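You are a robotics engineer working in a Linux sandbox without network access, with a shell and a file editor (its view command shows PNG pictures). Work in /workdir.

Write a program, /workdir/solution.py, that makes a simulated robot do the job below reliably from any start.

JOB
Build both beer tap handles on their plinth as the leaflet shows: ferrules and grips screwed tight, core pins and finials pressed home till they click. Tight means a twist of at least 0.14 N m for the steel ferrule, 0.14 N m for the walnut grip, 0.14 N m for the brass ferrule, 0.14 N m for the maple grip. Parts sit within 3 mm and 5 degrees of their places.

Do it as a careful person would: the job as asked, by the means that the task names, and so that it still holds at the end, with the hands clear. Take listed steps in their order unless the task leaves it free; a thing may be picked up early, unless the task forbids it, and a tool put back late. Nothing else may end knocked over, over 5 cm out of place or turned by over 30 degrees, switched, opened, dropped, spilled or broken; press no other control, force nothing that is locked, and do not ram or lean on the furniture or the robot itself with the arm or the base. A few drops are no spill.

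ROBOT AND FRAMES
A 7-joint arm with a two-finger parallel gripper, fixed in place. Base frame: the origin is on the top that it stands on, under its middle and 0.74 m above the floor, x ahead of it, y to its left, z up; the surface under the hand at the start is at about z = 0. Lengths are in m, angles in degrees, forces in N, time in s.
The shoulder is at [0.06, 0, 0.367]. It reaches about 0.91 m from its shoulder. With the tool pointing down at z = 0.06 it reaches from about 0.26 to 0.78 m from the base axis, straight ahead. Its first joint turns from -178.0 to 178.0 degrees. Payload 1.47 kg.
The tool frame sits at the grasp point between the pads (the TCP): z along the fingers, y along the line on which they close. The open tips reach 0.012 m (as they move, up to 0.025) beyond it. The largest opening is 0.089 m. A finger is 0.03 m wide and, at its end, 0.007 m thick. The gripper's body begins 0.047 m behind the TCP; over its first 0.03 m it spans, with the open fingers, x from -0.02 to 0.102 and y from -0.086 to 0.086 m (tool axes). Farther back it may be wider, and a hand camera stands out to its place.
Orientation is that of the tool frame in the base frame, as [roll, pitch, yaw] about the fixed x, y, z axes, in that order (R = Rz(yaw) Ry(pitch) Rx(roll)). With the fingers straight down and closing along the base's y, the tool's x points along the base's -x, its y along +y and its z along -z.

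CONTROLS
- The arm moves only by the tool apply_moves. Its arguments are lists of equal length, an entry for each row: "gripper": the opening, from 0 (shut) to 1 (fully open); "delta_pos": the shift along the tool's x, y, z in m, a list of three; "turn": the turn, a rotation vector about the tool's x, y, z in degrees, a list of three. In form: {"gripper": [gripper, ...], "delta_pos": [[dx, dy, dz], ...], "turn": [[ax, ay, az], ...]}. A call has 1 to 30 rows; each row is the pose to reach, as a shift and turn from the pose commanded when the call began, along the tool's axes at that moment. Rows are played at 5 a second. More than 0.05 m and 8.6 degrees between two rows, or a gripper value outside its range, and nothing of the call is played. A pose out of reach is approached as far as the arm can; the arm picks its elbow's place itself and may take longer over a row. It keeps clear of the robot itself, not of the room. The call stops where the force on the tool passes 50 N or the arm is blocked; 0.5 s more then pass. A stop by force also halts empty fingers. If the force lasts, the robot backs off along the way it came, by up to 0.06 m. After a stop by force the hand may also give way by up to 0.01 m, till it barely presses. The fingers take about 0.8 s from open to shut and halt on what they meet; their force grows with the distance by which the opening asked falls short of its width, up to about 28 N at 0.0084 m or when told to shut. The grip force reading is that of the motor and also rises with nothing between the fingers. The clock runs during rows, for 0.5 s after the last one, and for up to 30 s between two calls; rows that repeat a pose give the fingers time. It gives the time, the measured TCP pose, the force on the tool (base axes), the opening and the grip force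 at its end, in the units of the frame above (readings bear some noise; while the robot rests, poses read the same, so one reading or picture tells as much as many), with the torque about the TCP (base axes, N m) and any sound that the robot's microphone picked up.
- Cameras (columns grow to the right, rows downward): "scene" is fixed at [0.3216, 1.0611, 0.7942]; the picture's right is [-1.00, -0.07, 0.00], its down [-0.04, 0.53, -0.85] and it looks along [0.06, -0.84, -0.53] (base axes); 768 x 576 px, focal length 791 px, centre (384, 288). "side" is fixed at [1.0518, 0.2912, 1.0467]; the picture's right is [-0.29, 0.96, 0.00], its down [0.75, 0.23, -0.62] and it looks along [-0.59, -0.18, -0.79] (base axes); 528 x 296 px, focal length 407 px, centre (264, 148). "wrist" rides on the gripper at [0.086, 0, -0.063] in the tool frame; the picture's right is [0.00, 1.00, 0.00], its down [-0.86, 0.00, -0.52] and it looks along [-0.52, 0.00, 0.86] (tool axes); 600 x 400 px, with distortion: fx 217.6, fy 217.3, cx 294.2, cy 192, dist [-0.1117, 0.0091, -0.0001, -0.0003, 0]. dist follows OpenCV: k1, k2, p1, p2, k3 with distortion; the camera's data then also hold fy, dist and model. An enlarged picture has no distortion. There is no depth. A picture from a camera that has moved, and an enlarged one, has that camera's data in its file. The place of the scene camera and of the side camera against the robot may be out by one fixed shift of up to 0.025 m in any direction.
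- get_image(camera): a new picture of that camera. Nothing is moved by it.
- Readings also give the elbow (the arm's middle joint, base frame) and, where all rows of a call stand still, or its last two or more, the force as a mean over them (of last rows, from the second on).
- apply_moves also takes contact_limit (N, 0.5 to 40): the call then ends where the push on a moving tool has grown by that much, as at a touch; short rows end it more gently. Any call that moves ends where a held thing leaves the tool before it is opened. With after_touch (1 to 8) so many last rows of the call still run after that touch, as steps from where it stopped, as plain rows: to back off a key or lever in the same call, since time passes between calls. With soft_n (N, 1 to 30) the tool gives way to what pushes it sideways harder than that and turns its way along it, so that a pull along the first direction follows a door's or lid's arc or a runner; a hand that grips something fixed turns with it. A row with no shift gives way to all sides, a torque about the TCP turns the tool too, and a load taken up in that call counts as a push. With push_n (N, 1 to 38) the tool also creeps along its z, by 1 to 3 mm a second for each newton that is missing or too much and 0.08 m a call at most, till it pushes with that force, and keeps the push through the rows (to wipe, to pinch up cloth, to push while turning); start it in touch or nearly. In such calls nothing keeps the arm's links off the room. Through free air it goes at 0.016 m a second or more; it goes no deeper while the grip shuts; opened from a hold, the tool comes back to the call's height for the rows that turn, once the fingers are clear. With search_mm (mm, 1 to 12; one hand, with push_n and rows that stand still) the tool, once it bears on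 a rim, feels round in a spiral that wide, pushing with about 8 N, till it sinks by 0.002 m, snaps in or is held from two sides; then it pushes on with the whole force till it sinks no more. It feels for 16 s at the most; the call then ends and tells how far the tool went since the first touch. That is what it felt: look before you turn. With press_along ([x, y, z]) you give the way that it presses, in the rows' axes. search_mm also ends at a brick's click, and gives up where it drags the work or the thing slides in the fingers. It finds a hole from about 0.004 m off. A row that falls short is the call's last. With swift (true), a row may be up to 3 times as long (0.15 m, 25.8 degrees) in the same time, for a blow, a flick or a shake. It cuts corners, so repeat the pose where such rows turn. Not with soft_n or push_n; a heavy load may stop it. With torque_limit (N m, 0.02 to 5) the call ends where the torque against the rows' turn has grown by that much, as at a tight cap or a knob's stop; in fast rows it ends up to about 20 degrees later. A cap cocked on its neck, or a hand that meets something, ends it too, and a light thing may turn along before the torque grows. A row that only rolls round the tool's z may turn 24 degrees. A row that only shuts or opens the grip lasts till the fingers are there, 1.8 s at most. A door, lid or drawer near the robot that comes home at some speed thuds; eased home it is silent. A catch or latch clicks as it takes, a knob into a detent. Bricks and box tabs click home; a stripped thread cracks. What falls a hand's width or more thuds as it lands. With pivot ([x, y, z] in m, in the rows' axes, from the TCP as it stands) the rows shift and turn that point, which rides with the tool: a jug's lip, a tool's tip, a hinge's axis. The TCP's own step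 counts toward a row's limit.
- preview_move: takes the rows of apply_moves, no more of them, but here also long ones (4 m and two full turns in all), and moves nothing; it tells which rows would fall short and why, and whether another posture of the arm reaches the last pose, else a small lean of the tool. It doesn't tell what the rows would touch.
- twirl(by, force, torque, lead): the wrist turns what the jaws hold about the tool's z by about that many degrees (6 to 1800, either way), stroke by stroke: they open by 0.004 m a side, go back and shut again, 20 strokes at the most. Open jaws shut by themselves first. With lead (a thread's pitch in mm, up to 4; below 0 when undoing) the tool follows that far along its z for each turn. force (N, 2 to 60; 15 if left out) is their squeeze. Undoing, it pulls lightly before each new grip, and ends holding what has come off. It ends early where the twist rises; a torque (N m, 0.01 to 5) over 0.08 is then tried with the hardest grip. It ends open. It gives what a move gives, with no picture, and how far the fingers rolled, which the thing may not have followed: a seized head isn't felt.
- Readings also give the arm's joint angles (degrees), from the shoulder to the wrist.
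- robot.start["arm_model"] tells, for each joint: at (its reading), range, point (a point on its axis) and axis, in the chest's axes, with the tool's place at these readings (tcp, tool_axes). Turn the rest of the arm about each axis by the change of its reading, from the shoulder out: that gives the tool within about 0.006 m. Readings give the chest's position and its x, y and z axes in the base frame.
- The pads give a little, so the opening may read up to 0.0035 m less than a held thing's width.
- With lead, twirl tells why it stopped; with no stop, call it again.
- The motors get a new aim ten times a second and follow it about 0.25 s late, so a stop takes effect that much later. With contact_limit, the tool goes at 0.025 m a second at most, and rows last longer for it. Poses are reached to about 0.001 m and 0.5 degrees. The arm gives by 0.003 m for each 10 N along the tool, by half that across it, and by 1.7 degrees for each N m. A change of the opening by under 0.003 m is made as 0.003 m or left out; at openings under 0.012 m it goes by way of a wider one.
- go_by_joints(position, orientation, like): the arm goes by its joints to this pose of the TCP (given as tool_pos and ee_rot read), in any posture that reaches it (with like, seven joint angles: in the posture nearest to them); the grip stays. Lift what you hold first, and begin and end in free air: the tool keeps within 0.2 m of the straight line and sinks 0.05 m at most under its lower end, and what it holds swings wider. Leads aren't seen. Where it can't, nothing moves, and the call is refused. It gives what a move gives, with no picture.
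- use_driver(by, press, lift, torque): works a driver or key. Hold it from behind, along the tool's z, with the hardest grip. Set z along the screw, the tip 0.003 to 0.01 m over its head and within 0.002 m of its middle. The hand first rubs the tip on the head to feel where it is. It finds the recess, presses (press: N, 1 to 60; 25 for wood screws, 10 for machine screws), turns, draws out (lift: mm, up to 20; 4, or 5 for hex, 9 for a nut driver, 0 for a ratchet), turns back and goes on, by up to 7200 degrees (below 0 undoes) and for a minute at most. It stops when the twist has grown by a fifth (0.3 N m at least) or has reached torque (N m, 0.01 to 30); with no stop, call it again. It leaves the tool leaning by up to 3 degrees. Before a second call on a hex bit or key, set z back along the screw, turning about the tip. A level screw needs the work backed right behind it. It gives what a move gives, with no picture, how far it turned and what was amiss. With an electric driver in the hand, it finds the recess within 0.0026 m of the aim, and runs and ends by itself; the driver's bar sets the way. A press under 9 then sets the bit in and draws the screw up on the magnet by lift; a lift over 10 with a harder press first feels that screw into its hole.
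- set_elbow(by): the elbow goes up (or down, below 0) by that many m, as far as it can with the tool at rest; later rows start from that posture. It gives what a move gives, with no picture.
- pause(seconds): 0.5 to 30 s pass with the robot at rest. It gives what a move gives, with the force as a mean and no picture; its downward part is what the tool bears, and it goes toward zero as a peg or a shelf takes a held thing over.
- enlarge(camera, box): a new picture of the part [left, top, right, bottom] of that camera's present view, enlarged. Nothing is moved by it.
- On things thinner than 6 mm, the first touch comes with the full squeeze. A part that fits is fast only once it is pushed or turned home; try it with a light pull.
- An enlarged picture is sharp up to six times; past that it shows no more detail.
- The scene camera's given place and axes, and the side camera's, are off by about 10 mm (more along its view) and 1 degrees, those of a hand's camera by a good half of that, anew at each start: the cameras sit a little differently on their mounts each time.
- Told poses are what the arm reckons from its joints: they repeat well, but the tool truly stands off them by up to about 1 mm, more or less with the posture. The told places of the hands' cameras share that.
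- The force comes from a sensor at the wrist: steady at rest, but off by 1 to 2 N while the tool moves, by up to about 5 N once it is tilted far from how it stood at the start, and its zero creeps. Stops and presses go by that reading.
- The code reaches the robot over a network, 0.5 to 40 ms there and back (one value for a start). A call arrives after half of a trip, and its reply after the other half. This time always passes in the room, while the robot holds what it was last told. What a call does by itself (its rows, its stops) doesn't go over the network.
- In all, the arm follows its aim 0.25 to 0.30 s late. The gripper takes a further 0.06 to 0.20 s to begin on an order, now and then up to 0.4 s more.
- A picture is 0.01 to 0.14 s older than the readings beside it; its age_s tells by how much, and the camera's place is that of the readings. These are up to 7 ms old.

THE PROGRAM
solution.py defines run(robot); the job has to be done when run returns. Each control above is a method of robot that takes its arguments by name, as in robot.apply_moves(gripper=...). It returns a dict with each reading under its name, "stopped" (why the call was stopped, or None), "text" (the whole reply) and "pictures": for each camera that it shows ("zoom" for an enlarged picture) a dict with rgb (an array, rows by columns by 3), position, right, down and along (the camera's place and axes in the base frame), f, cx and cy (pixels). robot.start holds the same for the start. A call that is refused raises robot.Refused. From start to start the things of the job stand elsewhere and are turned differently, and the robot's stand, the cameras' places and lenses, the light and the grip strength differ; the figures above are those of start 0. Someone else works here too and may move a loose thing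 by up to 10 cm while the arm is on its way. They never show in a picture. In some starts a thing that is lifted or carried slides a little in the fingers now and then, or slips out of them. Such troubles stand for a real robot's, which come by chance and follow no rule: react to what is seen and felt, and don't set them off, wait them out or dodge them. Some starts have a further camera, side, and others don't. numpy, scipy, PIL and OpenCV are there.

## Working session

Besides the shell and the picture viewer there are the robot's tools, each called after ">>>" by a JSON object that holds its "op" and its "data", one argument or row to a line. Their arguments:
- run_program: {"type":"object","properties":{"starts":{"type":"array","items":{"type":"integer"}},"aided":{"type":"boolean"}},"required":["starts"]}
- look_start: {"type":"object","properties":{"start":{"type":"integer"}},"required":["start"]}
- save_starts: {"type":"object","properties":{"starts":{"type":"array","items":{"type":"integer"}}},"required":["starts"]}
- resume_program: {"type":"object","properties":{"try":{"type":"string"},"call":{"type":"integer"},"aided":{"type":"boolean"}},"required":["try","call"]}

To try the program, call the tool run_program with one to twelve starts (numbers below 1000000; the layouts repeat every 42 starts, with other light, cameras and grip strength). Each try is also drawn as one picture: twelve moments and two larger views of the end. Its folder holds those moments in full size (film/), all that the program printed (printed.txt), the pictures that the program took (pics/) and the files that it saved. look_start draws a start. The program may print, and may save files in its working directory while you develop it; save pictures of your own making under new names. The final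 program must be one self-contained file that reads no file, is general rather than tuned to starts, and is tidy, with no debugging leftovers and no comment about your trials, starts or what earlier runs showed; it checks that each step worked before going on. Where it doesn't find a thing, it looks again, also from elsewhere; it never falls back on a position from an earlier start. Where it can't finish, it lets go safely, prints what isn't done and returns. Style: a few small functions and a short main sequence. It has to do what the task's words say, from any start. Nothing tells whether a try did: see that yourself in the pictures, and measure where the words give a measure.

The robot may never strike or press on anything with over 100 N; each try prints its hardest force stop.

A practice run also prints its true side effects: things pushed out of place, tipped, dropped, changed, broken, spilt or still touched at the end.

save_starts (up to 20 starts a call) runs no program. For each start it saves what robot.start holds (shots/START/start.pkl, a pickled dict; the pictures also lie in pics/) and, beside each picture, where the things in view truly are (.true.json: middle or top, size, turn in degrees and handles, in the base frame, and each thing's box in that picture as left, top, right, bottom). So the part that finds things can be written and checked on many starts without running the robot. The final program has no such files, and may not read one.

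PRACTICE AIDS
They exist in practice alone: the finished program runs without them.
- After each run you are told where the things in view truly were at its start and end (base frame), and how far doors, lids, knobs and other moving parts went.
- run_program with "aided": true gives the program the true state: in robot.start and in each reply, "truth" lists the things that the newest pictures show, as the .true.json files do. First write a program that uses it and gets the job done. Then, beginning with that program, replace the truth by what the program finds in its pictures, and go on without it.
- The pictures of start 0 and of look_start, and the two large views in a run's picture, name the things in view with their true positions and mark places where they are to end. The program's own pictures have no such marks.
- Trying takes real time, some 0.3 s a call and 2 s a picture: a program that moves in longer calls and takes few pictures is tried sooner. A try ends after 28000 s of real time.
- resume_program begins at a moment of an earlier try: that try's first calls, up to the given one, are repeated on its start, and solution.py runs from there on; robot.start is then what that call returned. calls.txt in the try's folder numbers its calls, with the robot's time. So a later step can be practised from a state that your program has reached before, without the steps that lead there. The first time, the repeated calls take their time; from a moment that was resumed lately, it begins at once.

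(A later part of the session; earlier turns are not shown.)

```bash
cd /workdir && wc -l src/*.py && cat src/a_head.py src/b_shape.py src/c_models.py
```

```text
   63 src/a_head.py
  102 src/b_shape.py
   46 src/c_models.py
  181 src/d_view.py
  202 src/e_arm.py
   80 src/f_room.py
  150 src/g_travel.py
   95 src/h_find.py
  173 src/i_parts.py
   71 src/j_stock.py
  191 src/k_grasp.py
  252 src/l_build.py
 1606 total
"""Builds the two beer tap handles on their plinth, in the order of the leaflet.

Things are found by fitting the outlines of their known shapes to pictures of the hand camera. A part that lies is
stood up on a free spot first, so that every part is fitted with the fingers pointing down its axis.
"""
import collections
import contextlib
import copy
import functools
import heapq
import itertools

import cv2
import numpy as np
from numpy.linalg import norm
from scipy import ndimage, optimize
from scipy.spatial import cKDTree
from scipy.spatial.transform import Rotation

MM = 0.001
X, Y, Z = np.eye(3)


# ---------------------------------------------------------------- geometry

def unit(v):
    return v / np.maximum(norm(v, axis=-1, keepdims=True), 1e-12)


def turn(axis, degrees):
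    return Rotation.from_rotvec(np.multiply.outer(np.radians(degrees), axis)).as_matrix()


def heading(v):
    return np.degrees(np.arctan2(v[1], v[0]))


def level(degrees):
    return turn(Z, degrees) @ X


def angle(a, b):
    return np.degrees(np.arccos(np.clip(np.sum(unit(a) * unit(b), axis=-1), -1, 1)))


def segment_distance(points, start, end):
    share = np.clip((points - start) @ (end - start) / max(norm(end - start) ** 2, 1e-9), 0, 1)
    return norm(points - start - share[:, None] * (end - start), axis=1)


def frame_along(axis):
    """A rotation whose z is the given axis."""
    side = unit(np.cross(Y if abs(axis[1]) < 0.9 else X, axis))
    return np.column_stack([side, np.cross(axis, side), axis])


def grid(*ranges):
    return np.stack(np.meshgrid(*ranges, indexing="ij"), -1).reshape(-1, len(ranges))


def span(reach, step):
    return np.arange(-round(reach / step), round(reach / step) + 1) * step


class Shape:
    """Boxes (low corner, high corner) and turned profiles (origin, [(radius, height), ...]), given in mm."""

    def __init__(self, boxes=(), lathes=(), step=1.5):
        self.boxes = [np.array(box) * MM for box in boxes]
        self.lathes = [(np.array(origin) * MM, np.array(profile) * MM) for origin, profile in lathes]
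        self.step = step * MM
        edges = [edge for box in self.boxes for edge in self.box_edges(*box)]
        edges += [ring for lathe in self.lathes for ring in self.rings(*lathe)]
        self.point, self.tangent, self.face_a, self.face_b = np.concatenate(edges, axis=1)
        self.sharp = angle(self.face_a, self.face_b) > 28
        self.walls = np.array([wall for lathe in self.lathes for wall in self.wall_samples(*lathe)]).reshape(-1, 6)

    def box_edges(self, low, high):
        for along, side_a, side_b in itertools.product(range(3), (0, 1), (0, 1)):
            a, b = (along + 1) % 3, (along + 2) % 3
            places = np.arange(low[along] + self.step / 2, high[along], self.step)
            edge = np.zeros((4, len(places), 3))
            edge[0, :, along], edge[0, :, a], edge[0, :, b] = places, (low, high)[side_a][a], (low, high)[side_b][b]
            edge[1, :, along], edge[2, :, a], edge[3, :, b] = 1, 2 * side_a - 1, 2 * side_b - 1
            yield edge

    def rings(self, origin, profile):
        faces = unit(np.diff(profile, axis=0))[:, ::-1] * [1, -1]
        for (radius, height), below, above in zip(profile[1:-1], faces, faces[1:]):
            out = level(np.linspace(0, 360, max(12, int(2 * np.pi * radius / self.step)), endpoint=False))
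            yield np.array([origin + radius * out + height * Z, np.cross(Z, out),
                            below[0] * out + below[1] * Z, above[0] * out + above[1] * Z])

    def wall_samples(self, origin, profile):
        for start, end in zip(profile, profile[1:]):
            outward, upward = unit(end - start)[::-1] * [1, -1]
            count = max(1, round(norm(end - start) / self.step))
            for share in (np.arange(count) + 0.5) / count if outward > 0.1 else ():
                radius, height = start + share * (end - start)
                yield *(origin + height * Z), radius, outward, upward

    def inside(self, points):
        """Which points lie in the solid; holes count as filled."""
        found = np.zeros(points.shape[:-1], bool)
        for low, high in self.boxes:
            found |= np.all((points > low) & (points < high), axis=-1)
        for origin, profile in self.lathes:
            rim = profile[profile[:, 1].argmin():len(profile) - profile[::-1, 1].argmax()]
            local = points - origin
            found |= np.hypot(local[..., 0], local[..., 1]) < np.interp(local[..., 2], *rim.T[::-1], left=0, right=0)
        return found

    def outline(self, eye):
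        """Points, tangents and (on the silhouette only) outward normals of the edges seen from eye."""
        sight = eye - self.point
        sees_a, sees_b = np.sum(sight * self.face_a, 1) > 0, np.sum(sight * self.face_b, 1) > 0
        rim = sees_a != sees_b
        keep = rim | (sees_a & self.sharp)
        parts = [(self.point[keep], self.tangent[keep], ((self.face_a + self.face_b) * rim[:, None])[keep])]
        centre, (radius, outward, upward) = self.walls[:, :3], self.walls[:, 3:].T
        sight = eye - centre
        cosine = (radius * outward - upward * sight[:, 2]) / (outward * norm(sight[:, :2], axis=1) + 1e-9)
        ok = abs(cosine) < 1
        for side in (-1, 1):
            bearing = np.arctan2(sight[ok, 1], sight[ok, 0]) + side * np.arccos(cosine[ok])
            out = np.column_stack([np.cos(bearing), np.sin(bearing), 0 * bearing])
            parts.append((centre[ok] + radius[ok, None] * out, outward[ok, None] * Z - upward[ok, None] * out,
                          outward[ok, None] * out + upward[ok, None] * Z))
        point, tangent, normal = (np.concatenate(column) for column in zip(*parts))
        ray = point + unit(eye - point) * (np.array([2.5, 5, 8, 13, 20, 30]) * MM)[:, None, None] + normal * 0.3 * MM
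        seen = ~self.inside(ray).any(0)
        return point[seen], tangent[seen], normal[seen]

    def rest(self, rotation):
        """How high the origin is over the top that the shape rests on."""
        return -np.min(rotation[..., 2, :] @ self.point.T, axis=-1)

    def surface(self):
        """Points all over the solid, for keeping clear of it."""
        clouds = [grid(*(np.linspace(a, b, int((b - a) / (2 * self.step)) + 2) for a, b in zip(low, high)))
                  for low, high in self.boxes]
        clouds = [c[(c == c.max(0)).any(1) | (c == c.min(0))[:, :2].any(1)] for c in clouds]
        clouds += [wall[:3] + wall[3] * level(np.linspace(0, 360, int(3 * wall[3] / self.step) + 2))
                   for wall in self.walls[::2]]
        return np.concatenate(clouds + [self.point[::2]])


def turned(*profile, waist, lean):
    """A turned part about its middle; the profile runs from the axis at the foot round to the axis at the top.

    It is gripped at the height waist, and rocks back onto its foot when let go at up to lean degrees.
    """
    radii, heights = np.transpose(profile)
    length = heights.min() + heights.max()
    shape = Shape(lathes=[((0, 0, -length / 2), profile)])
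    shape.length, shape.radius = length * MM, radii.max() * MM
    shape.waist, shape.lean = (waist - length / 2) * MM, lean
    shape.two_faced = np.array_equal(radii, radii[::-1])
    return shape


def bored(*wall, **handling):
    foot, top = wall[0][1], wall[-1][1]
    return turned((5.7, foot + 3), (5.7, foot), *wall, (5.7, top), (5.7, top - 3), **handling)


SOCKET = (5, 4), (5, 1), (6.1, 0)
FERRULE = turned(*SOCKET, (12.1, 0), (13, 1.2), (13, 16.7), (10.8, 24), (3.2, 24), (3.2, 36.8), (0, 36.8),
                 waist=14, lean=20)
GRIP = bored((11.3, 0), (13, 10), (14.9, 25), (16.4, 40), (17, 50), (16.9, 57), (15.6, 62), waist=50, lean=5)
PIN = turned((0, 0), (4.9, 0), (4.9, 98), (0, 98), waist=62, lean=0)
PIN_TIP = Shape(lathes=[((0, 0, -49), [(4.9, 53), (4.9, 96.8), (3.7, 98), (0, 98)])])
WIDE_COLLAR, SLIM_COLLAR = (bored((radius, 0.3), (radius, 11.7), waist=10, lean=30) for radius in (17.8, 15.8))
BARREL = bored((15.5, 0), (17.6, 6), (19.5, 14), (19.8, 21), (19.5, 28), (17.6, 36), (15.5, 42), waist=21, lean=15)
HOP_CONE = bored((15, 0), (19.6, 9), (17.6, 17.3), (20.5, 18.3), (16.9, 25.4), (19.8, 26.4), (13.6, 35.4), (16.6, 36.4),
                 (12, 42), waist=19, lean=12)
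BALL = turned(*SOCKET, (8.9, 0), (12.8, 5), (14.2, 10), (14.5, 15), (13.8, 20), (11.5, 25), (7.5, 28.3), (3, 29.3),
              (0, 29.3), waist=15, lean=24)
ACORN = turned(*SOCKET, (12.7, 0), (13.2, 1), (13.9, 10), (12.4, 17.5), (10.6, 22.5), (7.6, 27), (4.4, 30.2), (1.8, 31.8),
               (0, 32), waist=10, lean=20)
STUD_OFFSET, STUD_TOP, PIN_HOLDER = 0.052, 0.038, np.array([0, 0.098, 0.063])
STUD = [(0, 0), (15.3, 0), (15.3, 2), (4.8, 2), (4.8, 16), (0, 16)]
PLINTH = Shape([((-99.8, -39.8, 0), (99.8, 39.8, 21.3)), ((-120, -12, 0), (-100, 12, 2)), ((100, -12, 0), (120, 12, 2))],
               [((side * 52, 0, 22), STUD) for side in (-1, 1)], step=2)
RACK = Shape([((-70, -120, 0), (70, 120, 13.7)), ((-20, 83, 13.7), (20, 113, 39.6))], step=3)
LEAFLET = Shape([((-210, 0, 0), (210, 3, 297))], step=6)
LEAFLET_FOOT = Shape([((-210, 0, 0), (210, 193, 5))], step=6)
MAST = np.array([-0.09, 0.19, 0.1])
STAND = Shape([((-180, -128, 75), (140, 205, 100))],
              [((0, 0, 0), [(0, 0), (120, 0), (120, 75), (0, 75)]),
               (MAST / MM, [(0, 0), (28, 0), (28, 800), (0, 800)])], step=6)

# The parts in the leaflet's order. A part's foot ends at the height home, after being screwed or pressed down by travel.
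Part = collections.namedtuple("Part", "name handle shape home fixing travel colour")
STEEL, BRASS = (-0.05, 0.01, -0.01), (-0.3, 0.26, -0.85)
PARTS = {row[0]: Part(*row) for row in (
    ("steel ferrule", "steel", FERRULE, 0.024, "screw", 0.005, STEEL),
    ("brass ferrule", "brass", FERRULE, 0.024, "screw", 0.005, BRASS),
    ("walnut grip", "steel", GRIP, 0.048, "screw", 0.005, (-0.17, 0.33, -0.23)),
    ("maple grip", "brass", GRIP, 0.048, "screw", 0.005, (0.3, 0.15, -0.24)),
    ("steel pin", "steel", PIN, 0.092, "press", 0.006, STEEL),
    ("brass pin", "brass", PIN, 0.092, "press", 0.006, BRASS),
    ("red collar", "steel", WIDE_COLLAR, 0.110, None, 0, (-0.45, 0.92, -0.06)),
    ("black collar", "brass", WIDE_COLLAR, 0.110, None, 0, (-0.75, 0.02, 0.02)),
    ("barrel", "steel", BARREL, 0.122, None, 0, (-0.15, 0.31, -0.39)),
    ("hop cone", "brass", HOP_CONE, 0.122, None, 0, (-0.25, -0.32, -0.66)),
    ("white collar", "steel", SLIM_COLLAR, 0.164, None, 0, (0.4, 0.03, -0.04)),
    ("blue collar", "brass", SLIM_COLLAR, 0.164, None, 0, (-0.3, -0.34, 0.49)),
    ("steel finial", "steel", BALL, 0.176, "press", 0.002, STEEL),
    ("brass finial", "brass", ACORN, 0.176, "press", 0.002, BRASS))}
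```

```bash
cd /workdir && cat src/d_view.py src/e_arm.py src/f_room.py
```

```text
# ---------------------------------------------------------------- pictures

class View:
    """An enlarged (distortion-free) picture of the hand camera; mount is the camera's error, shared by all views."""

    def __init__(self, picture, mount):
        axes = np.column_stack([picture["right"], picture["down"], picture["along"]])
        self.told_axes, self.told_eye = Rotation.from_matrix(axes).as_matrix(), np.array(picture["position"])
        self.mount, self.f = mount, picture["f"]
        self.middle = np.array([picture["cx"], picture["cy"]]) - 0.5
        self.size = np.array(picture["rgb"].shape[1::-1])
        red, green, blue = np.log(picture["rgb"].astype(np.float32) + 12).transpose(2, 0, 1)
        self.tones = cv2.GaussianBlur(np.dstack([(red + 2 * green + blue) / 4, red - green, blue - green]), (0, 0), 0.9)
        dx, dy = (cv2.Sobel(self.tones, cv2.CV_32F, *order) / 8 for order in ((1, 0), (0, 1)))
        power = np.sum(dx * dx + dy * dy, axis=2)
        self.faint = max(0.012, 2.5 * float(np.sqrt(np.median(power))))
        doubled = np.dstack([np.sum(dx * dx - dy * dy, axis=2), 2 * np.sum(dx * dy, axis=2)])
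        across = np.arctan2(doubled[..., 1], doubled[..., 0]) / 2
        step = np.dstack([np.cos(across), np.sin(across)])
        pixels = np.dstack(np.meshgrid(*map(np.arange, self.size)))
        crest = (power >= self.read(power, pixels + step)) & (power > self.read(power, pixels - step))
        self.crests = doubled * (crest / (power + self.faint ** 2))[..., None].astype(np.float32)
        self.blur, self.spread = None, None

    @property
    def axes(self):
        return self.told_axes @ Rotation.from_rotvec(self.mount[:3]).as_matrix()

    @property
    def eye(self):
        return self.told_eye + self.told_axes @ self.mount[3:]

    def project(self, points):
        local = (points - self.eye) @ self.axes
        return self.middle + self.f * local[..., :2] / np.maximum(local[..., 2:], 0.01)

    def pixel_size(self, point):
        return max((point - self.eye) @ self.axes[:, 2], 0.01) / self.f

    def shows(self, pixels, margin=2):
        return np.all((pixels > margin) & (pixels < self.size - 1 - margin), axis=-1)

    @staticmethod
    def read(image, pixels):
        flat = pixels.reshape(-1, 2).astype(np.float32)
        flat = np.pad(flat, ((0, -len(flat) % 512), (0, 0))).reshape(-1, 512, 2)
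        values = cv2.remap(image, flat, None, cv2.INTER_LINEAR)
        return values.reshape(-1, *image.shape[2:])[:pixels.size // 2].reshape(pixels.shape[:-1] + image.shape[2:])

    def edges(self, blur):
        """Edge directions as doubled angles, of length 1 on a clear edge and spread over blur pixels."""
        blur = max(1.0, round(2 * blur) / 2)
        if blur != self.blur:
            spread = cv2.GaussianBlur(self.crests, (0, 0), blur) * (2.5 * blur)
            self.blur, self.spread = blur, spread / np.maximum(cv2.magnitude(*cv2.split(spread)), 1)[..., None]
        return self.spread

    def outline(self, shape, rotation, place):
        """The shape's outline: points, their unit normals in the picture, and which lie on the silhouette."""
        point, tangent, outward = (v @ rotation.T for v in shape.outline((self.eye - place) @ rotation))
        pixel, along, out = self.project(place + point + MM * np.array([0 * point, tangent, outward]))
        normal = unit(along - pixel)[:, ::-1] * [1, -1]
        normal *= np.where(np.sum(normal * (out - pixel), axis=1) < 0, -1, 1)[:, None]
        return place + point, normal, outward.any(axis=1)

    def edge_match(self, pixels, normals, blur):
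        doubled = np.column_stack([normals[:, 0] ** 2 - normals[:, 1] ** 2, 2 * normals[:, 0] * normals[:, 1]])
        return np.einsum("...nk,nk->...n", self.read(self.edges(blur), pixels), doubled.astype(np.float32))

    def edge_offsets(self, pixels, normals, reach):
        """How far along each normal the likeliest edge lies, in pixels, and how clear it is."""
        steps = span(reach + 2, 1)
        lanes = np.array([-1.5, 0, 1.5])[:, None, None, None] * (normals[:, ::-1] * [1, -1])[:, None]
        tones = self.read(self.tones, pixels[:, None] + steps[:, None] * normals[:, None] + lanes).mean(0)
        slope = norm(tones[:, 2:] - tones[:, :-2], axis=2) / 2
        before, here, after = slope[:, :-2], slope[:, 1:-1], slope[:, 2:]
        offset = steps[2:-2] + (before - after) / np.minimum(2 * (before - 2 * here + after), -1e-9)
        clear = here / (here + 1.5 * self.faint) * ((here >= before) & (here > after) & (here > 0.4 * self.faint))
        best = np.arange(len(pixels)), np.argmax(clear * np.exp(-(steps[2:-2] / reach) ** 2), axis=1)
        return offset[best] * (clear[best] > 0), clear[best]


# ---------------------------------------------------------------- fitting shapes to pictures

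class Thing:
    """A shape at a pose; freedom holds, as rows, the turns and shifts that a fit may give it."""

    def __init__(self, name, shape, place, rotation, freedom=np.eye(6)):
        self.name, self.shape, self.place, self.rotation, self.freedom = name, shape, place, rotation, freedom
        self.score = self.evidence = 0.0

    @property
    def axis(self):
        return self.rotation[:, 2]

    def at(self, local):
        return self.place + local @ self.rotation.T

    def covers(self, points):
        return self.shape.inside((points - self.place) @ self.rotation)


ON_BENCH = np.eye(6)[[2, 3, 4]]


def edge_equations(thing, view, slip, reach):
    """Linear equations that draw the outline onto the edges; columns: thing's twist, mount's twist, view's slip."""
    points, normals, _ = view.outline(thing.shape, thing.rotation, thing.place)
    pixels, size = view.project(points) + slip * view.f, view.pixel_size(thing.place)
    reach = max(reach / size, 1.5)
    seen = view.shows(pixels, reach + 3)
    if seen.sum() < 10:
        return np.zeros((0, 14)), np.zeros(0)
    points, normals = points[seen], normals[seen]
    offset, clear = view.edge_offsets(pixels[seen], normals, reach)
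    local = (points - view.eye) @ view.axes
    pull = np.column_stack([normals, -np.sum(normals * local[:, :2], axis=1) / local[:, 2]]) / local[:, 2:]
    world = pull @ view.axes.T
    rows = np.hstack([np.cross(points - thing.place, world), world, -np.cross(local, pull), -pull, normals]) * view.f
    weight = np.sqrt(clear / (1 + (3 * offset / reach) ** 2)) / max(reach, 2)
    return rows * weight[:, None], offset * weight


def best_slip(thing, view, reach):
    """The shift of the whole outline, up to reach (m), that lays it best on the picture's edges."""
    points, normals, _ = view.outline(thing.shape, thing.rotation, thing.place)
    size = view.pixel_size(thing.place)
    shifts = grid(*[span(reach, reach / 12)] * 2) / size
    match = view.edge_match(view.project(points[::2]) + shifts[:, None], normals[::2], reach / 12 / size)
    return shifts[match.sum(1).argmax()] / view.f


def fit(things, views, reaches, calibrate=False, astray=0):
    """Move the things (and, if asked, the camera's mount) till their outlines lie on the pictures' edges.

    With astray, each picture may at first show the first thing that far (m) from where it is expected.
    """
    starts = np.cumsum([6 + 2 * len(views)] + [len(thing.freedom) for thing in things])
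    slips = np.array([best_slip(things[0], view, astray) if astray else (0.0, 0.0) for view in views])
    mount = views[0].mount
    prior = np.r_[np.array([0.01, 0.01, 0.01, 0.007, 0.007, 0.012]) * (1 if calibrate else 1e-5), np.full(slips.size, 0.0015)] ** -2
    for reach in reaches:
        matrix = np.diag(np.r_[prior, np.concatenate([t.freedom ** 2 @ ([20] * 3 + [2e4] * 3) for t in things])])
        target = np.r_[-prior * np.r_[mount * calibrate, slips.ravel()], np.zeros(starts[-1] - starts[0])]
        for (i, thing), (k, view) in itertools.product(enumerate(things), enumerate(views)):
            rows, offsets = edge_equations(thing, view, slips[k], reach * MM)
            rows = np.hstack([rows[:, :6] @ thing.freedom.T, rows[:, 6:]])
            columns = np.r_[starts[i]:starts[i + 1], 0:6, 6 + 2 * k, 7 + 2 * k]
            matrix[np.ix_(columns, columns)] += rows.T @ rows
            target[columns] += rows.T @ offsets
        step = np.linalg.solve(matrix, target)
        mount += step[:6] * calibrate
        slips += step[6:starts[0]].reshape(-1, 2)
        for i, thing in enumerate(things):
            twist = step[starts[i]:starts[i + 1]] @ thing.freedom
            thing.rotation = Rotation.from_rotvec(twist[:3]).as_matrix() @ thing.rotation
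            thing.place = thing.place + twist[3:]
    for thing in things:
        match = np.concatenate([outline_match(thing, *pair) for pair in zip(views, slips)] + [[0]])
        thing.score, thing.evidence = match.mean(), np.sum(match - 0.3) / len(views)
    return slips


def outline_match(thing, view, slip):
    points, normals, _ = view.outline(thing.shape, thing.rotation, thing.place)
    pixels = view.project(points) + slip * view.f
    return view.edge_match(pixels, normals, 0.5 * MM / view.pixel_size(thing.place))[view.shows(pixels)]


def search(shape, views, rotations, places, blur, samples=60):
    """How well the outline matches the pictures' edges, for each rotation (rows) and place to rest on (columns)."""
    middle = places.mean(0)
    total, count = np.zeros((2, len(rotations), len(places)))
    for view, (i, rotation) in itertools.product(views, enumerate(rotations)):
        points, normals, _ = view.outline(shape, rotation, middle + shape.rest(rotation) * Z)
        some = np.linspace(0, len(points) - 1, samples).astype(int)
        pixels = view.project(points[some] - middle + places[:, None])
        total[i] += view.edge_match(pixels, normals[some], blur / view.pixel_size(middle)).sum(1)
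        count[i] += view.shows(pixels).sum(1)
    return total / (count + samples / 4)

# ---------------------------------------------------------------- the arm

SHOULDER = np.array([0.06, 0, 0.367])
OPEN = 0.0888
CAMERA = np.array([0.086, 0, -0.063])
LINKS = np.array([[0, 0, 0], [0, 0, 0], [0.0525, 0, 0.293], [-0.0775, 0, 0.3425], [0, 0, 0], [-0.076, 0, 0.2468], [0, 0, 0]])
ROLLS = np.arange(-168, 169, 2.0)
UNROLLED = turn(Z, 180 - ROLLS)


def down(yaw, tilt=0):
    """Fingers down with the camera side toward yaw; a positive tilt raises that side."""
    return turn(Z, yaw) @ np.diag([1.0, -1, -1]) @ turn(Y, tilt)


def polar(place):
    return heading(place - SHOULDER), norm((place - SHOULDER)[:2])


def from_polar(bearing, radius, height):
    return SHOULDER * [1, 1, 0] + radius * level(bearing) + height * Z


def rotation_vector(rotation):
    return Rotation.from_matrix(rotation).as_rotvec(degrees=True)


def lean_and_roll(place, rotation):
    """A tool orientation as a lean of the fingers and a roll of the wrist, seen from the arm's bearing."""
    own = turn(Z, -polar(place)[0]) @ rotation
    lean = unit(np.cross(-Z, own[:, 2])) * angle(-Z, own[:, 2])
    return lean, heading(Rotation.from_rotvec(-lean, degrees=True).apply(own[:, 0]))


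def skeleton(joints):
    """The elbow, the wrist joint and the tool's pose in this posture."""
    places, rotation = [SHOULDER], np.eye(3)
    for axis, degrees, link in zip(itertools.cycle((Z, Y)), joints, LINKS):
        rotation = rotation @ turn(axis, degrees)
        places.append(places[-1] + rotation @ link)
    return places[3], places[4], (places[-1], rotation @ turn(Z, 180))


def tool_pose(joints):
    return skeleton(joints)[2]


def posture_after(joints, pose):
    """The posture that the arm comes to as it goes by rows to a pose nearby."""
    def miss(change):
        place, rotation = tool_pose(joints + change)
        return np.r_[(place - pose[0]) / MM, 5 * rotation_vector(rotation.T @ pose[1]), 0.05 * change]

    return joints + optimize.least_squares(miss, 0 * joints, method="lm", xtol=1e-3).x


def posture(place, rotation, twisted=0):
    """Joint angles for a pose, or None: the elbow on top, the wrist off the bench, the forearm's twist near twisted."""
    hands = rotation @ UNROLLED
    wrist = place - hands @ LINKS[5] - SHOULDER
    upper, fore = (complex(link[2], link[0]) for link in LINKS[2:4])
    reach, bearing = wrist[:, 2] + 1j * norm(wrist[:, :2], axis=1), heading(wrist.T)
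    cosine = (abs(reach) ** 2 - abs(upper) ** 2 - abs(fore) ** 2) / abs(2 * upper * fore)
    elbow = np.arccos(np.clip(cosine, -1, 1)) + np.angle(upper / fore)
    shoulder, elbow = np.degrees([np.angle(reach / (upper + fore * np.exp(1j * elbow))), elbow])
    rest = (turn(Z, bearing) @ turn(Y, shoulder + elbow)).transpose(0, 2, 1) @ hands
    twist, bend = np.degrees(np.arctan2([-rest[:, 0, 1], -rest[:, 2, 0]], [rest[:, 1, 1], rest[:, 2, 2]]))
    misfit = abs(rest[:, 2, 1])
    fine = (misfit < 0.05) & (cosine < 0.96) & (elbow < 186) & (abs(twist) < 165) & (bend > -78)
    fine &= (wrist[:, 2] + SHOULDER[2] > 0.11) & (bearing < 110)
    if fine.any():
        costs = misfit + ((twist - twisted) / 400) ** 2 + 10 * ~fine
        return np.array([bearing, shoulder, 0 * ROLLS, elbow, twist, bend, ROLLS])[:, costs.argmin()]


def at_mast(joints, margin=0.09):
    """Whether the elbow, a drum across the arm's plane, leans back against the mast of the robot's stand."""
    elbow, wrist, _ = skeleton(joints)
    ends = elbow + np.outer([-0.06, 0.045], unit(np.cross(elbow - SHOULDER, wrist - elbow)))
    return joints[1] < 0 and segment_distance(MAST[None, :2], *ends[:, :2])[0] < margin


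def past_the_mast(joints):
    """The posture with the elbow swung aside, if need be."""
    pose, swivel = tool_pose(joints), np.array([5, 0, -6, 0, -4, 0, 3]) * np.sign(joints[0] + 58.5)
    for _ in range(10):
        if at_mast(joints):
            joints = posture_after(joints + swivel, pose)
    return joints


def line(start, goal, step=0.04):
    """Poses along the straight way from start to goal."""
    twist = rotation_vector(start[1].T @ goal[1])
    count = int(max(norm(goal[0] - start[0]) / step, norm(twist) / 8)) + 1
    return [(start[0] + share * (goal[0] - start[0]), start[1] @ turn(unit(twist), share * norm(twist)))
            for share in np.arange(1, count + 1) / count]


def sweep(start, goal):
    """The postures that are passed as the joints turn evenly from one to the other."""
    return np.linspace(start, goal, int(norm((goal - start) * [2, 2, 1, 2, 1, 1, 0.5]) / 8) + 2)


def camera_frame(point, place, rotation):
    return ((point - place) @ rotation - CAMERA) @ turn(Y, -31.1) @ turn(Z, 90)


class Trouble(Exception):
    """A step did not go as it should."""


class Arm:
    def __init__(self, robot):
        self.robot, self.state = robot, robot.start
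        self.opening, self.clicks, self.came_from = min(self.width, OPEN), 0, self.place
        self.lens, self.mount = robot.start["pictures"]["wrist"], np.zeros(6)

    @property
    def place(self):
        return np.array(self.state["tool_pos"])

    @property
    def rotation(self):
        return Rotation.from_euler("xyz", self.state["ee_rot"], degrees=True).as_matrix()

    @property
    def pose(self):
        return self.place, self.rotation

    @property
    def width(self):
        return self.state["grip_width"]

    @property
    def joints(self):
        return np.array(self.state["joint angles"])

    @property
    def slipped(self):
        return "left the tool" in str(self.state["stopped"])

    def call(self, control, **arguments):
        self.came_from, self.state = self.place, getattr(self.robot, control)(**arguments)
        self.clicks += any(sound in str(self.state.get("heard")) for sound in ("snap", "click"))
        if any(word in str(self.state["stopped"]) for word in ("passed its limit", "blocked")):
            raise Trouble("the arm met something")
        if self.slipped:
            raise Trouble("it slipped")
        return self.state

    def rows(self, poses):
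        place, rotation = self.pose
        return {"gripper": [float(np.clip(self.opening / OPEN, 0, 1))] * len(poses),
                "delta_pos": [((p - place) @ rotation).tolist() for p, _ in poses],
                "turn": [rotation_vector(rotation.T @ r).tolist() for _, r in poses]}

    def follow(self, poses, **options):
        """Play the poses in calls of a length and a total turn that the robot takes; ends at a stop."""
        for first in range(0, len(poses), 20):
            if self.call("apply_moves", **self.rows(poses[first:first + 20]), **options)["stopped"]:
                break
        return self.state

    def can_follow(self, poses):
        """Whether the robot foresees no row falling short; a preview takes few rows, but long ones."""
        stride = len(poses) // 30 + 1
        with contextlib.suppress(self.robot.Refused):
            return not self.robot.preview_move(**self.rows(poses[::-stride][::-1])).get("would fall short")

    def move(self, place, rotation=None, step=0.04, **options):
        return self.follow(line(self.pose, (place, self.rotation if rotation is None else rotation), step), **options)

    def swing(self, pose, joints, halvings=3):
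        """Go to the pose by the joints; where the robot declines that, by rows along the same way, or by halves."""
        angles = Rotation.from_matrix(pose[1]).as_euler("xyz", degrees=True)
        try:
            self.call("go_by_joints", position=pose[0].tolist(), orientation=angles.tolist(), like=joints.tolist())
        except self.robot.Refused:
            corners = [self.pose, *map(tool_pose, sweep(self.joints, joints)[1:-1]), pose]
            poses = [pose for pair in itertools.pairwise(corners) for pose in line(*pair)]
            middle = (self.joints + joints) / 2
            if self.can_follow(poses):
                self.follow(poses)
            elif halvings and self.swing(tool_pose(middle), middle, halvings - 1):
                self.swing(pose, joints, halvings - 1)
        return norm(self.place - pose[0]) < 0.01

    def grip(self, opening):
        self.opening = opening
        return self.follow([self.pose])

    def picture(self, point, half):
        """An enlarged picture of the hand camera that reaches half (m) above and below the point."""
        lens, local = self.lens, camera_frame(point, *self.pose)
        flat = np.clip(local[:2] / max(local[2], 0.01), -1.6, 1.6)
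        pixel = [lens["cx"], lens["cy"]] + lens["f"] * flat * np.polyval([*lens["dist"][1::-1], 1], flat @ flat)
        reach = np.clip(lens["f"] * half / norm(local), 34, 190) * np.array([1.5, 1])
        pixel = np.clip(pixel, reach, lens["rgb"].shape[1::-1] - reach)
        box = np.r_[pixel - reach, pixel + reach].tolist()
        return View(self.robot.enlarge(camera="wrist", box=box)["pictures"]["zoom"], self.mount)


# ---------------------------------------------------------------- keeping clear

def tip_reach(width):
    """How far the fingertips stand beyond the TCP at this opening."""
    return np.sqrt(0.055 ** 2 - (0.0355 - (OPEN - width) / 2) ** 2) - 0.030


def hand_boxes(opening, width):
    """One half (y > 0) of the hand, over its stroke from opening to width and drawn out backward along its way in.

    Each row holds a low corner, a high corner and the room that this piece needs besides.
    """
    inner, outer, tips = width / 2, opening / 2, tip_reach(width)
    return np.array([(-0.015, inner, -0.3, 0.015, outer + 0.007, tips, 0),
                     (-0.015, inner, -0.3, 0.015, outer + 0.014, tips - 0.011, 0),
                     (-0.016, inner, -0.3, 0.016, outer + 0.028, tips - 0.036, 0.002),
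                     (-0.020, 0, -0.3, 0.020, max(outer + 0.042, 0.055), -0.035, 0.002),
                     (0, 0, -0.3, 0.104, 0.027, -0.047, 0.004),
                     (-0.040, 0, -0.3, 0.040, 0.055, -0.075, 0.003),
                     (-0.062, 0, -0.3, 0.050, 0.025, -0.088, 0.003),
                     (-0.050, 0, -0.3, 0.050, 0.050, -0.130, 0.006)])


def box_corners(boxes):
    return np.concatenate([grid(box[[0, 3]], [-box[4], box[4]], box[[2, 5]]) for box in boxes])


def wrist_of(place, rotation):
    """The middle of the wrist; its joint lies 0.076 m off the tool's axis, to any side."""
    return place - 0.246 * rotation[:, 2]


def stretch(place, rotation):
    """How far the wrist joint is from the shoulder."""
    local = (wrist_of(place, rotation) - SHOULDER) @ rotation
    return np.hypot(norm(local[:2]) - 0.076, local[2])


def within_reach(place, rotation, least=0.135):
    return least < stretch(place, rotation) < 0.635 and polar(wrist_of(place, rotation))[1] > 0.055 + least


class Room:
    """What the hand has to keep clear of: the things, the bench and the walls behind and beside the plinth."""

    def __init__(self, things):
        self.plinth = next((thing for thing in things if thing.shape is PLINTH), None)
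        self.points = np.concatenate([thing.at(thing.shape.surface) for thing in things])
        self.sparse = self.points[self.points[:, 2] > 0.015][::4]

    def wall_gap(self, points):
        if self.plinth is None:
            return 1.0
        return np.min([0.53, 0.33] - ((points - self.plinth.place) @ self.plinth.rotation)[:, :2])

    def arm_gap(self, joints):
        elbow, wrist, _ = skeleton(joints)
        forearm = segment_distance(self.sparse, wrist, wrist + 0.65 * (elbow - wrist))
        return min(forearm.min(), self.wall_gap(wrist[None])) - 0.07

    def gap(self, place, rotation, boxes, enough=0.03):
        """The least distance between the hand at this pose and anything in the room, up to enough."""
        corners = place + box_corners(boxes) @ rotation.T
        near = np.all((self.points > corners.min(0) - enough) & (self.points < corners.max(0) + enough), axis=1)
        local = (self.points[near] - place) @ rotation
        local[:, 1] = abs(local[:, 1])
        outside = np.maximum(np.maximum(boxes[:, None, :3] - local, local - boxes[:, None, 3:6]), 0)
        gaps = np.sqrt(np.einsum("bnk,bnk->bn", outside, outside).min(axis=1, initial=1))
        heights = corners[:, 2].reshape(len(boxes), -1).min(axis=1)
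        gaps = np.minimum(gaps, heights + 0.002 * (heights > MM)) - boxes[:, 6]
        return min(gaps.min(), self.wall_gap(corners), enough)

    def passes(self, postures, boxes, wanted):
        return all(min(self.gap(*tool_pose(joints), boxes), self.arm_gap(joints)) > wanted for joints in postures)

    def hides(self, point, eye, radius):
        above = self.sparse[self.sparse[:, 2] > point[2] + 0.04]
        return bool((segment_distance(above, point, eye) < radius).any())
```

```bash
cd /workdir && cat src/g_travel.py src/h_find.py
```

```text
# ---------------------------------------------------------------- getting about

class Job:
    """The arm, and where everything was last seen."""

    def __init__(self, robot):
        self.arm = Arm(robot)
        self.things = {"stand": Thing("stand", STAND, np.zeros(3), np.eye(3))}
        self.studs, self.grey, self.first_detail = {}, np.zeros(3), None
        self.held, self.chance = None, np.random.default_rng(0)
        self.left_at, self.foot_at, self.missed = {}, -Z, []
        self.fastened, self.mounted = set(), []

    def room(self, *without):
        return Room([thing for name, thing in self.things.items() if name not in without])

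    def boxes(self):
        """The hand as it is now, with a box round what it holds."""
        if self.held is None:
            return hand_boxes(self.arm.opening, self.arm.opening)
        load = self.held.at(self.held.shape.surface)
        box = [load[:, 0].min(), 0, load[:, 2].min(), *abs(load[:, :2]).max(0), load[:, 2].max(), 0]
        return np.vstack([hand_boxes(self.arm.width, self.arm.width), box])


# A route's first pose is in free air; the others are to be reached from there.
Route = collections.namedtuple("Route", "cost poses choice", defaults=[None])


def by_cost(routes, surcharge):
    """The routes from the cheapest on; the surcharge, slow to work out, is asked for no more of them than need be."""
    waiting = []
    for i, route in enumerate(sorted(routes, key=lambda route: route.cost)):
        while waiting and waiting[0][0] <= route.cost:
            yield heapq.heappop(waiting)[2]
        cost = route.cost + surcharge(route)
        if cost < np.inf:
            heapq.heappush(waiting, (cost, i, route._replace(cost=cost)))
    yield from (route for _, _, route in sorted(waiting))


def crowding(room, poses, boxes, wanted):
    """The surcharge for poses that have less room than wanted or fold the arm tight; infinite where they cannot be had."""
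    gap = wanted
    for pose in sorted(poses, key=lambda pose: pose[0][2]):
        gap = min(gap, room.gap(*pose, boxes, wanted) if within_reach(*pose, 0.11) else 0)
        if gap < MM or (joints := posture(*pose)) is None or room.arm_gap(joints) < 0.01:
            return np.inf
    return 2.5 * (1 - gap / wanted) ** 2 + 3 * any(not within_reach(*pose) for pose in poses)


def raised(pose, height):
    """The pose lifted to at least this height, and drawn to where the arm reaches it with ease."""
    (bearing, radius), height = polar(pose[0]), max(height, pose[0][2])
    radii = sorted(np.r_[radius, np.arange(0.2, 0.8, 0.02)], key=lambda other: abs(other - radius))
    places = (from_polar(bearing, other, height) for other in radii if other >= 0.2)
    return next((place for place in places if within_reach(place, pose[1])), pose[0]), pose[1]


def way_to(job, poses):
    """Rows up, swings across and rows down to the first pose: as low as the things allow, and nearer in if need be."""
    room, boxes, arm = job.room(), job.boxes(), job.arm
    twisted = posture(*min(poses, key=lambda pose: pose[0][2]))[4]
    for wanted, detour, height in itertools.product((0.028, 0.012, 0.002), (False, True), np.arange(0.08, 0.46, 0.03)):
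        first, last = raised(arm.pose, height), raised(poses[0], height)
        bearings = [polar(pose[0])[0] for pose in (first, last) if detour]
        corners = [(from_polar(bearing, 0.33, max(height, 0.3)), down(bearing)) for bearing in bearings] + [last]
        postures, downward = [posture(*pose, twisted) for pose in corners], line(last, poses[0])
        if all(joints is not None for joints in postures) and room.passes(postures, boxes, wanted):
            postures = [past_the_mast(joints) for joints in postures]
            passed = np.concatenate([sweep(*leg) for leg in itertools.pairwise([posture_after(arm.joints, first)] + postures)])
            if ((detour or not any(at_mast(joints, 0.085) for joints in passed)) and room.passes(passed, boxes, wanted)
                    and all(room.gap(*pose, boxes) > 0 for pose in downward)):
                return line(arm.pose, first), zip(corners, postures), downward


def alike(a, b):
    return norm(a[0] - b[0]) < 0.06 and norm(rotation_vector(a[1].T @ b[1])) < 20


def go_to(job, poses):
    """Go to the first of the poses if the arm can reach all of them; returns whether it did."""
    arm = job.arm
    if any(posture(*pose) is None for pose in poses):
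        return False
    way = way_to(job, poses)
    if not way and abs(arm.joints[2]) > 40:
        arm.move(*raised(arm.pose, 0.35))
        arm.call("set_elbow", by=0.3)
        way = way_to(job, poses)
    if not way:
        return False
    up, swings, downward = way
    if norm(up[-1][0] - arm.place) > 2 * MM:
        arm.follow(up)
    if not all(arm.swing(*swing) for swing in swings) or len(poses) > 1 and not arm.can_follow(downward + poses[1:]):
        return False
    if norm(poses[0][0] - arm.place) > 2 * MM:
        arm.follow(downward)
    return norm(arm.place - poses[0][0]) < 0.004


def enter(job, routes):
    """Go to the beginning of the first route that the arm can follow, and return that route."""
    tried = []
    for route in routes:
        if not any(alike(route.poses[0], pose) for pose in tried):
            if go_to(job, route.poses):
                return route
            tried.append(route.poses[0])
            if len(tried) > 12:
                break
    raise Trouble("no way to get the hand there")


def view_poses(point, height, lean):
    """Tool poses, all round a point, from which the hand camera sees it clear of the fingers."""
    for direction in range(0, 360, 20):
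        bearing, radius = polar(point + (height - point[2]) * np.tan(np.radians(lean)) * level(direction))
        eye = from_polar(bearing, np.clip(radius, 0.345, 0.76), height)
        wanted = np.degrees(np.arctan2((point - eye) @ level(bearing), height - point[2])) + 15
        for tilt in np.arange(np.clip(wanted, -5, 35), -6, -5):
            place, rotation = eye - down(bearing, tilt) @ CAMERA, down(bearing, tilt)
            if polar(wrist_of(place, rotation))[1] > 0.26:
                across, downward, depth = camera_frame(point, place, rotation)
                if -0.7 < downward / depth < 0.08 and abs(across / depth) < 1 and within_reach(place, rotation):
                    yield place, rotation
                break


def look(job, point, half, count=2, height=0.38, lean=25):
    """Pictures of a point from several sides, as far apart as can be."""
    room, views, sights = job.room(), [], []
    poses = [pose for pose in view_poses(point, height, lean) if (joints := posture(*pose)) is not None
             and not at_mast(joints) and room.passes([joints], job.boxes(), 0.029)]
    eyes = [place + rotation @ CAMERA for place, rotation in poses]
    hidden = [room.hides(point, eye, min(half / 2, 0.03)) for eye in eyes]
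    left = list(range(len(poses)))
    while left and len(views) < count:
        best = max(left, key=lambda i: min([angle(eyes[i] - point, sight) for sight in sights] + [2 * lean])
                   - 25 * norm(poses[i][0] - job.arm.place) - 40 * hidden[i])
        left.remove(best)
        if go_to(job, [poses[best]]):
            views.append(job.arm.picture(point, half))
            sights.append(eyes[best] - point)
    if not views:
        raise Trouble("no place to look from")
    return views


# ---------------------------------------------------------------- finding the plinth, racks and leaflet

def best_poses(shape, views, rotations, places, blur, count=1, apart=0.05):
    """The best matches of a search that lie apart from each other, as (rotation, place)."""
    scores = search(shape, views, rotations, places, blur)
    best, found = scores.max(0), []
    for _ in range(count):
        j = best.argmax()
        rotation = rotations[scores[:, j].argmax()]
        found.append((rotation, places[j] + shape.rest(rotation) * Z))
        best[norm(places - places[j], axis=1) < apart] = -1
    return found


def fixture(name, shape, views, rotations, places, count=1):
    """The best fit of a thing that stands flat on the bench."""
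    things = [Thing(name, shape, place, rotation, ON_BENCH)
              for rotation, place in best_poses(shape, views, rotations, places, 6 * MM, count)]
    for thing in things:
        fit([thing], views, [10, 10, 7, 7, 5, 5, 3, 3])
    return max(things, key=lambda thing: thing.score)


def plinth_and_mount(rough, views, depth):
    """Fit both, supposing at first that the camera sits this much farther along its view than it is told."""
    plinth = Thing("plinth", PLINTH, rough.place, rough.rotation, ON_BENCH)
    views[0].mount[:] = [0, 0, 0, 0, 0, depth]
    fit([plinth], views, [4, 4, 3, 3, 2, 2, 1.5, 1.5], calibrate=True, astray=0.024)
    return plinth, views[0].mount.copy()


def find_plinth(job):
    """Find the plinth from high up, then measure it, and the hand camera's mount with it, from close by."""
    arm, scene = job.arm, job.arm.robot.start["pictures"]["scene"]
    aim = polar(scene["position"] - np.array(scene["along"]) * scene["position"][2] / scene["along"][2])[0]
    arm.opening = OPEN
    arm.move(*raised(arm.pose, 0.4))
    for bearing in aim + np.array([0, 15, -15]):
        go_to(job, [(from_polar(bearing, 0.37, 0.50), down(bearing, 9))])
        middle = from_polar(bearing, 0.34, 0)
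        overview = [arm.picture(middle + side * level(bearing + 90), 0.3) for side in (-0.15, 0.15)]
        places = middle + grid(span(0.24, 0.007), span(0.33, 0.007), [0]) @ turn(Z, bearing).T
        plinth = fixture("plinth", PLINTH, overview, turn(Z, np.arange(0, 180, 5)), places, 5)
        views = look(job, plinth.place, 0.12, 3, 0.42)
        plinth, arm.mount[:] = max((plinth_and_mount(plinth, views, depth) for depth in span(0.02, 0.01)),
                                   key=lambda pair: pair[0].score)
        if plinth.score > 0.4:
            if (plinth.place - SHOULDER) @ plinth.rotation[:, 1] < 0:
                plinth.rotation = plinth.rotation @ turn(Z, 180)
            job.things["plinth"] = plinth
            return overview, views
        arm.mount[:] = 0
    raise Trouble("the plinth was not found")


def find_fixtures(job, views):
    plinth = job.things["plinth"]
    places = grid(span(0.11, 0.008), span(0.11, 0.008), [0])
    turns = turn(Z, span(40, 4)) @ plinth.rotation
    for name, side in (("steel rack", -1), ("brass rack", 1)):
        job.things[name] = fixture(name, RACK, views, turns, plinth.at(places + [side * 0.24, 0, 0]), 3)
    leaflet = fixture("leaflet", LEAFLET, views, turns @ turn(X, -30), plinth.at(places + [0, 0.18, 0.005]), 3)
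    job.things["leaflet"] = leaflet
    job.things["leaflet foot"] = Thing("leaflet foot", LEAFLET_FOOT, leaflet.place * [1, 1, 0], leaflet.rotation @ turn(X, 30))


def calibrate(job, views):
    """Close pictures of the plinth with the wrist rolled far to each side fix the camera's mount."""
    plinth = job.things["plinth"]
    bearing, radius = polar(plinth.place)
    for roll in (-110, 0, 110):
        poses = [(from_polar(bearing, max(radius, 0.24), height), down(bearing + roll)) for height in (0.17, 0.22, 0.3, 0.36)]
        enter(job, [Route(0, [pose]) for pose in poses if job.room().gap(*pose, job.boxes()) > 0.029])
        views = views + [job.arm.picture(plinth.place + 0.02 * Z, 0.11)]
    fit([plinth], views, [4, 4, 3, 3, 2, 2] + [1.5] * 6 + [1] * 4, calibrate=True, astray=0.012)


def tell_studs(job, views):
    """The brass stud is the one whose disc has less blue in it."""
    studs = job.things["plinth"].at(np.outer([-1, 1], X) * STUD_OFFSET)
    disc = 0.011 * level(np.arange(0, 360, 20)) + 0.024 * Z
    blue = [np.median([view.read(view.tones, view.project(stud + disc))[:, 2] for view in views]) for stud in studs]
    job.studs = dict(zip(("brass", "steel"), studs[np.argsort(blue)]))


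def survey_views(job, spread, lean):
    """Pictures of the whole work area, each piece of it from three sides; a wider survey takes in the bench's open end."""
    views, pieces = [], [(-0.28, -0.17), (-0.28, 0.1), (0, 0.07), (0.28, 0.1), (0.28, -0.17), (0, -0.17)]
    for u, v in pieces + [(-0.5, -0.17), (-0.5, 0.1)] * (spread > 1):
        bearing, radius = polar(job.things["plinth"].at(spread * np.array([u, v, 0])))
        with contextlib.suppress(Trouble):
            views += look(job, from_polar(bearing, np.clip(radius, 0.17, 0.8), 0.015), 0.2 * spread, 3, 0.45, lean)
    return views
```

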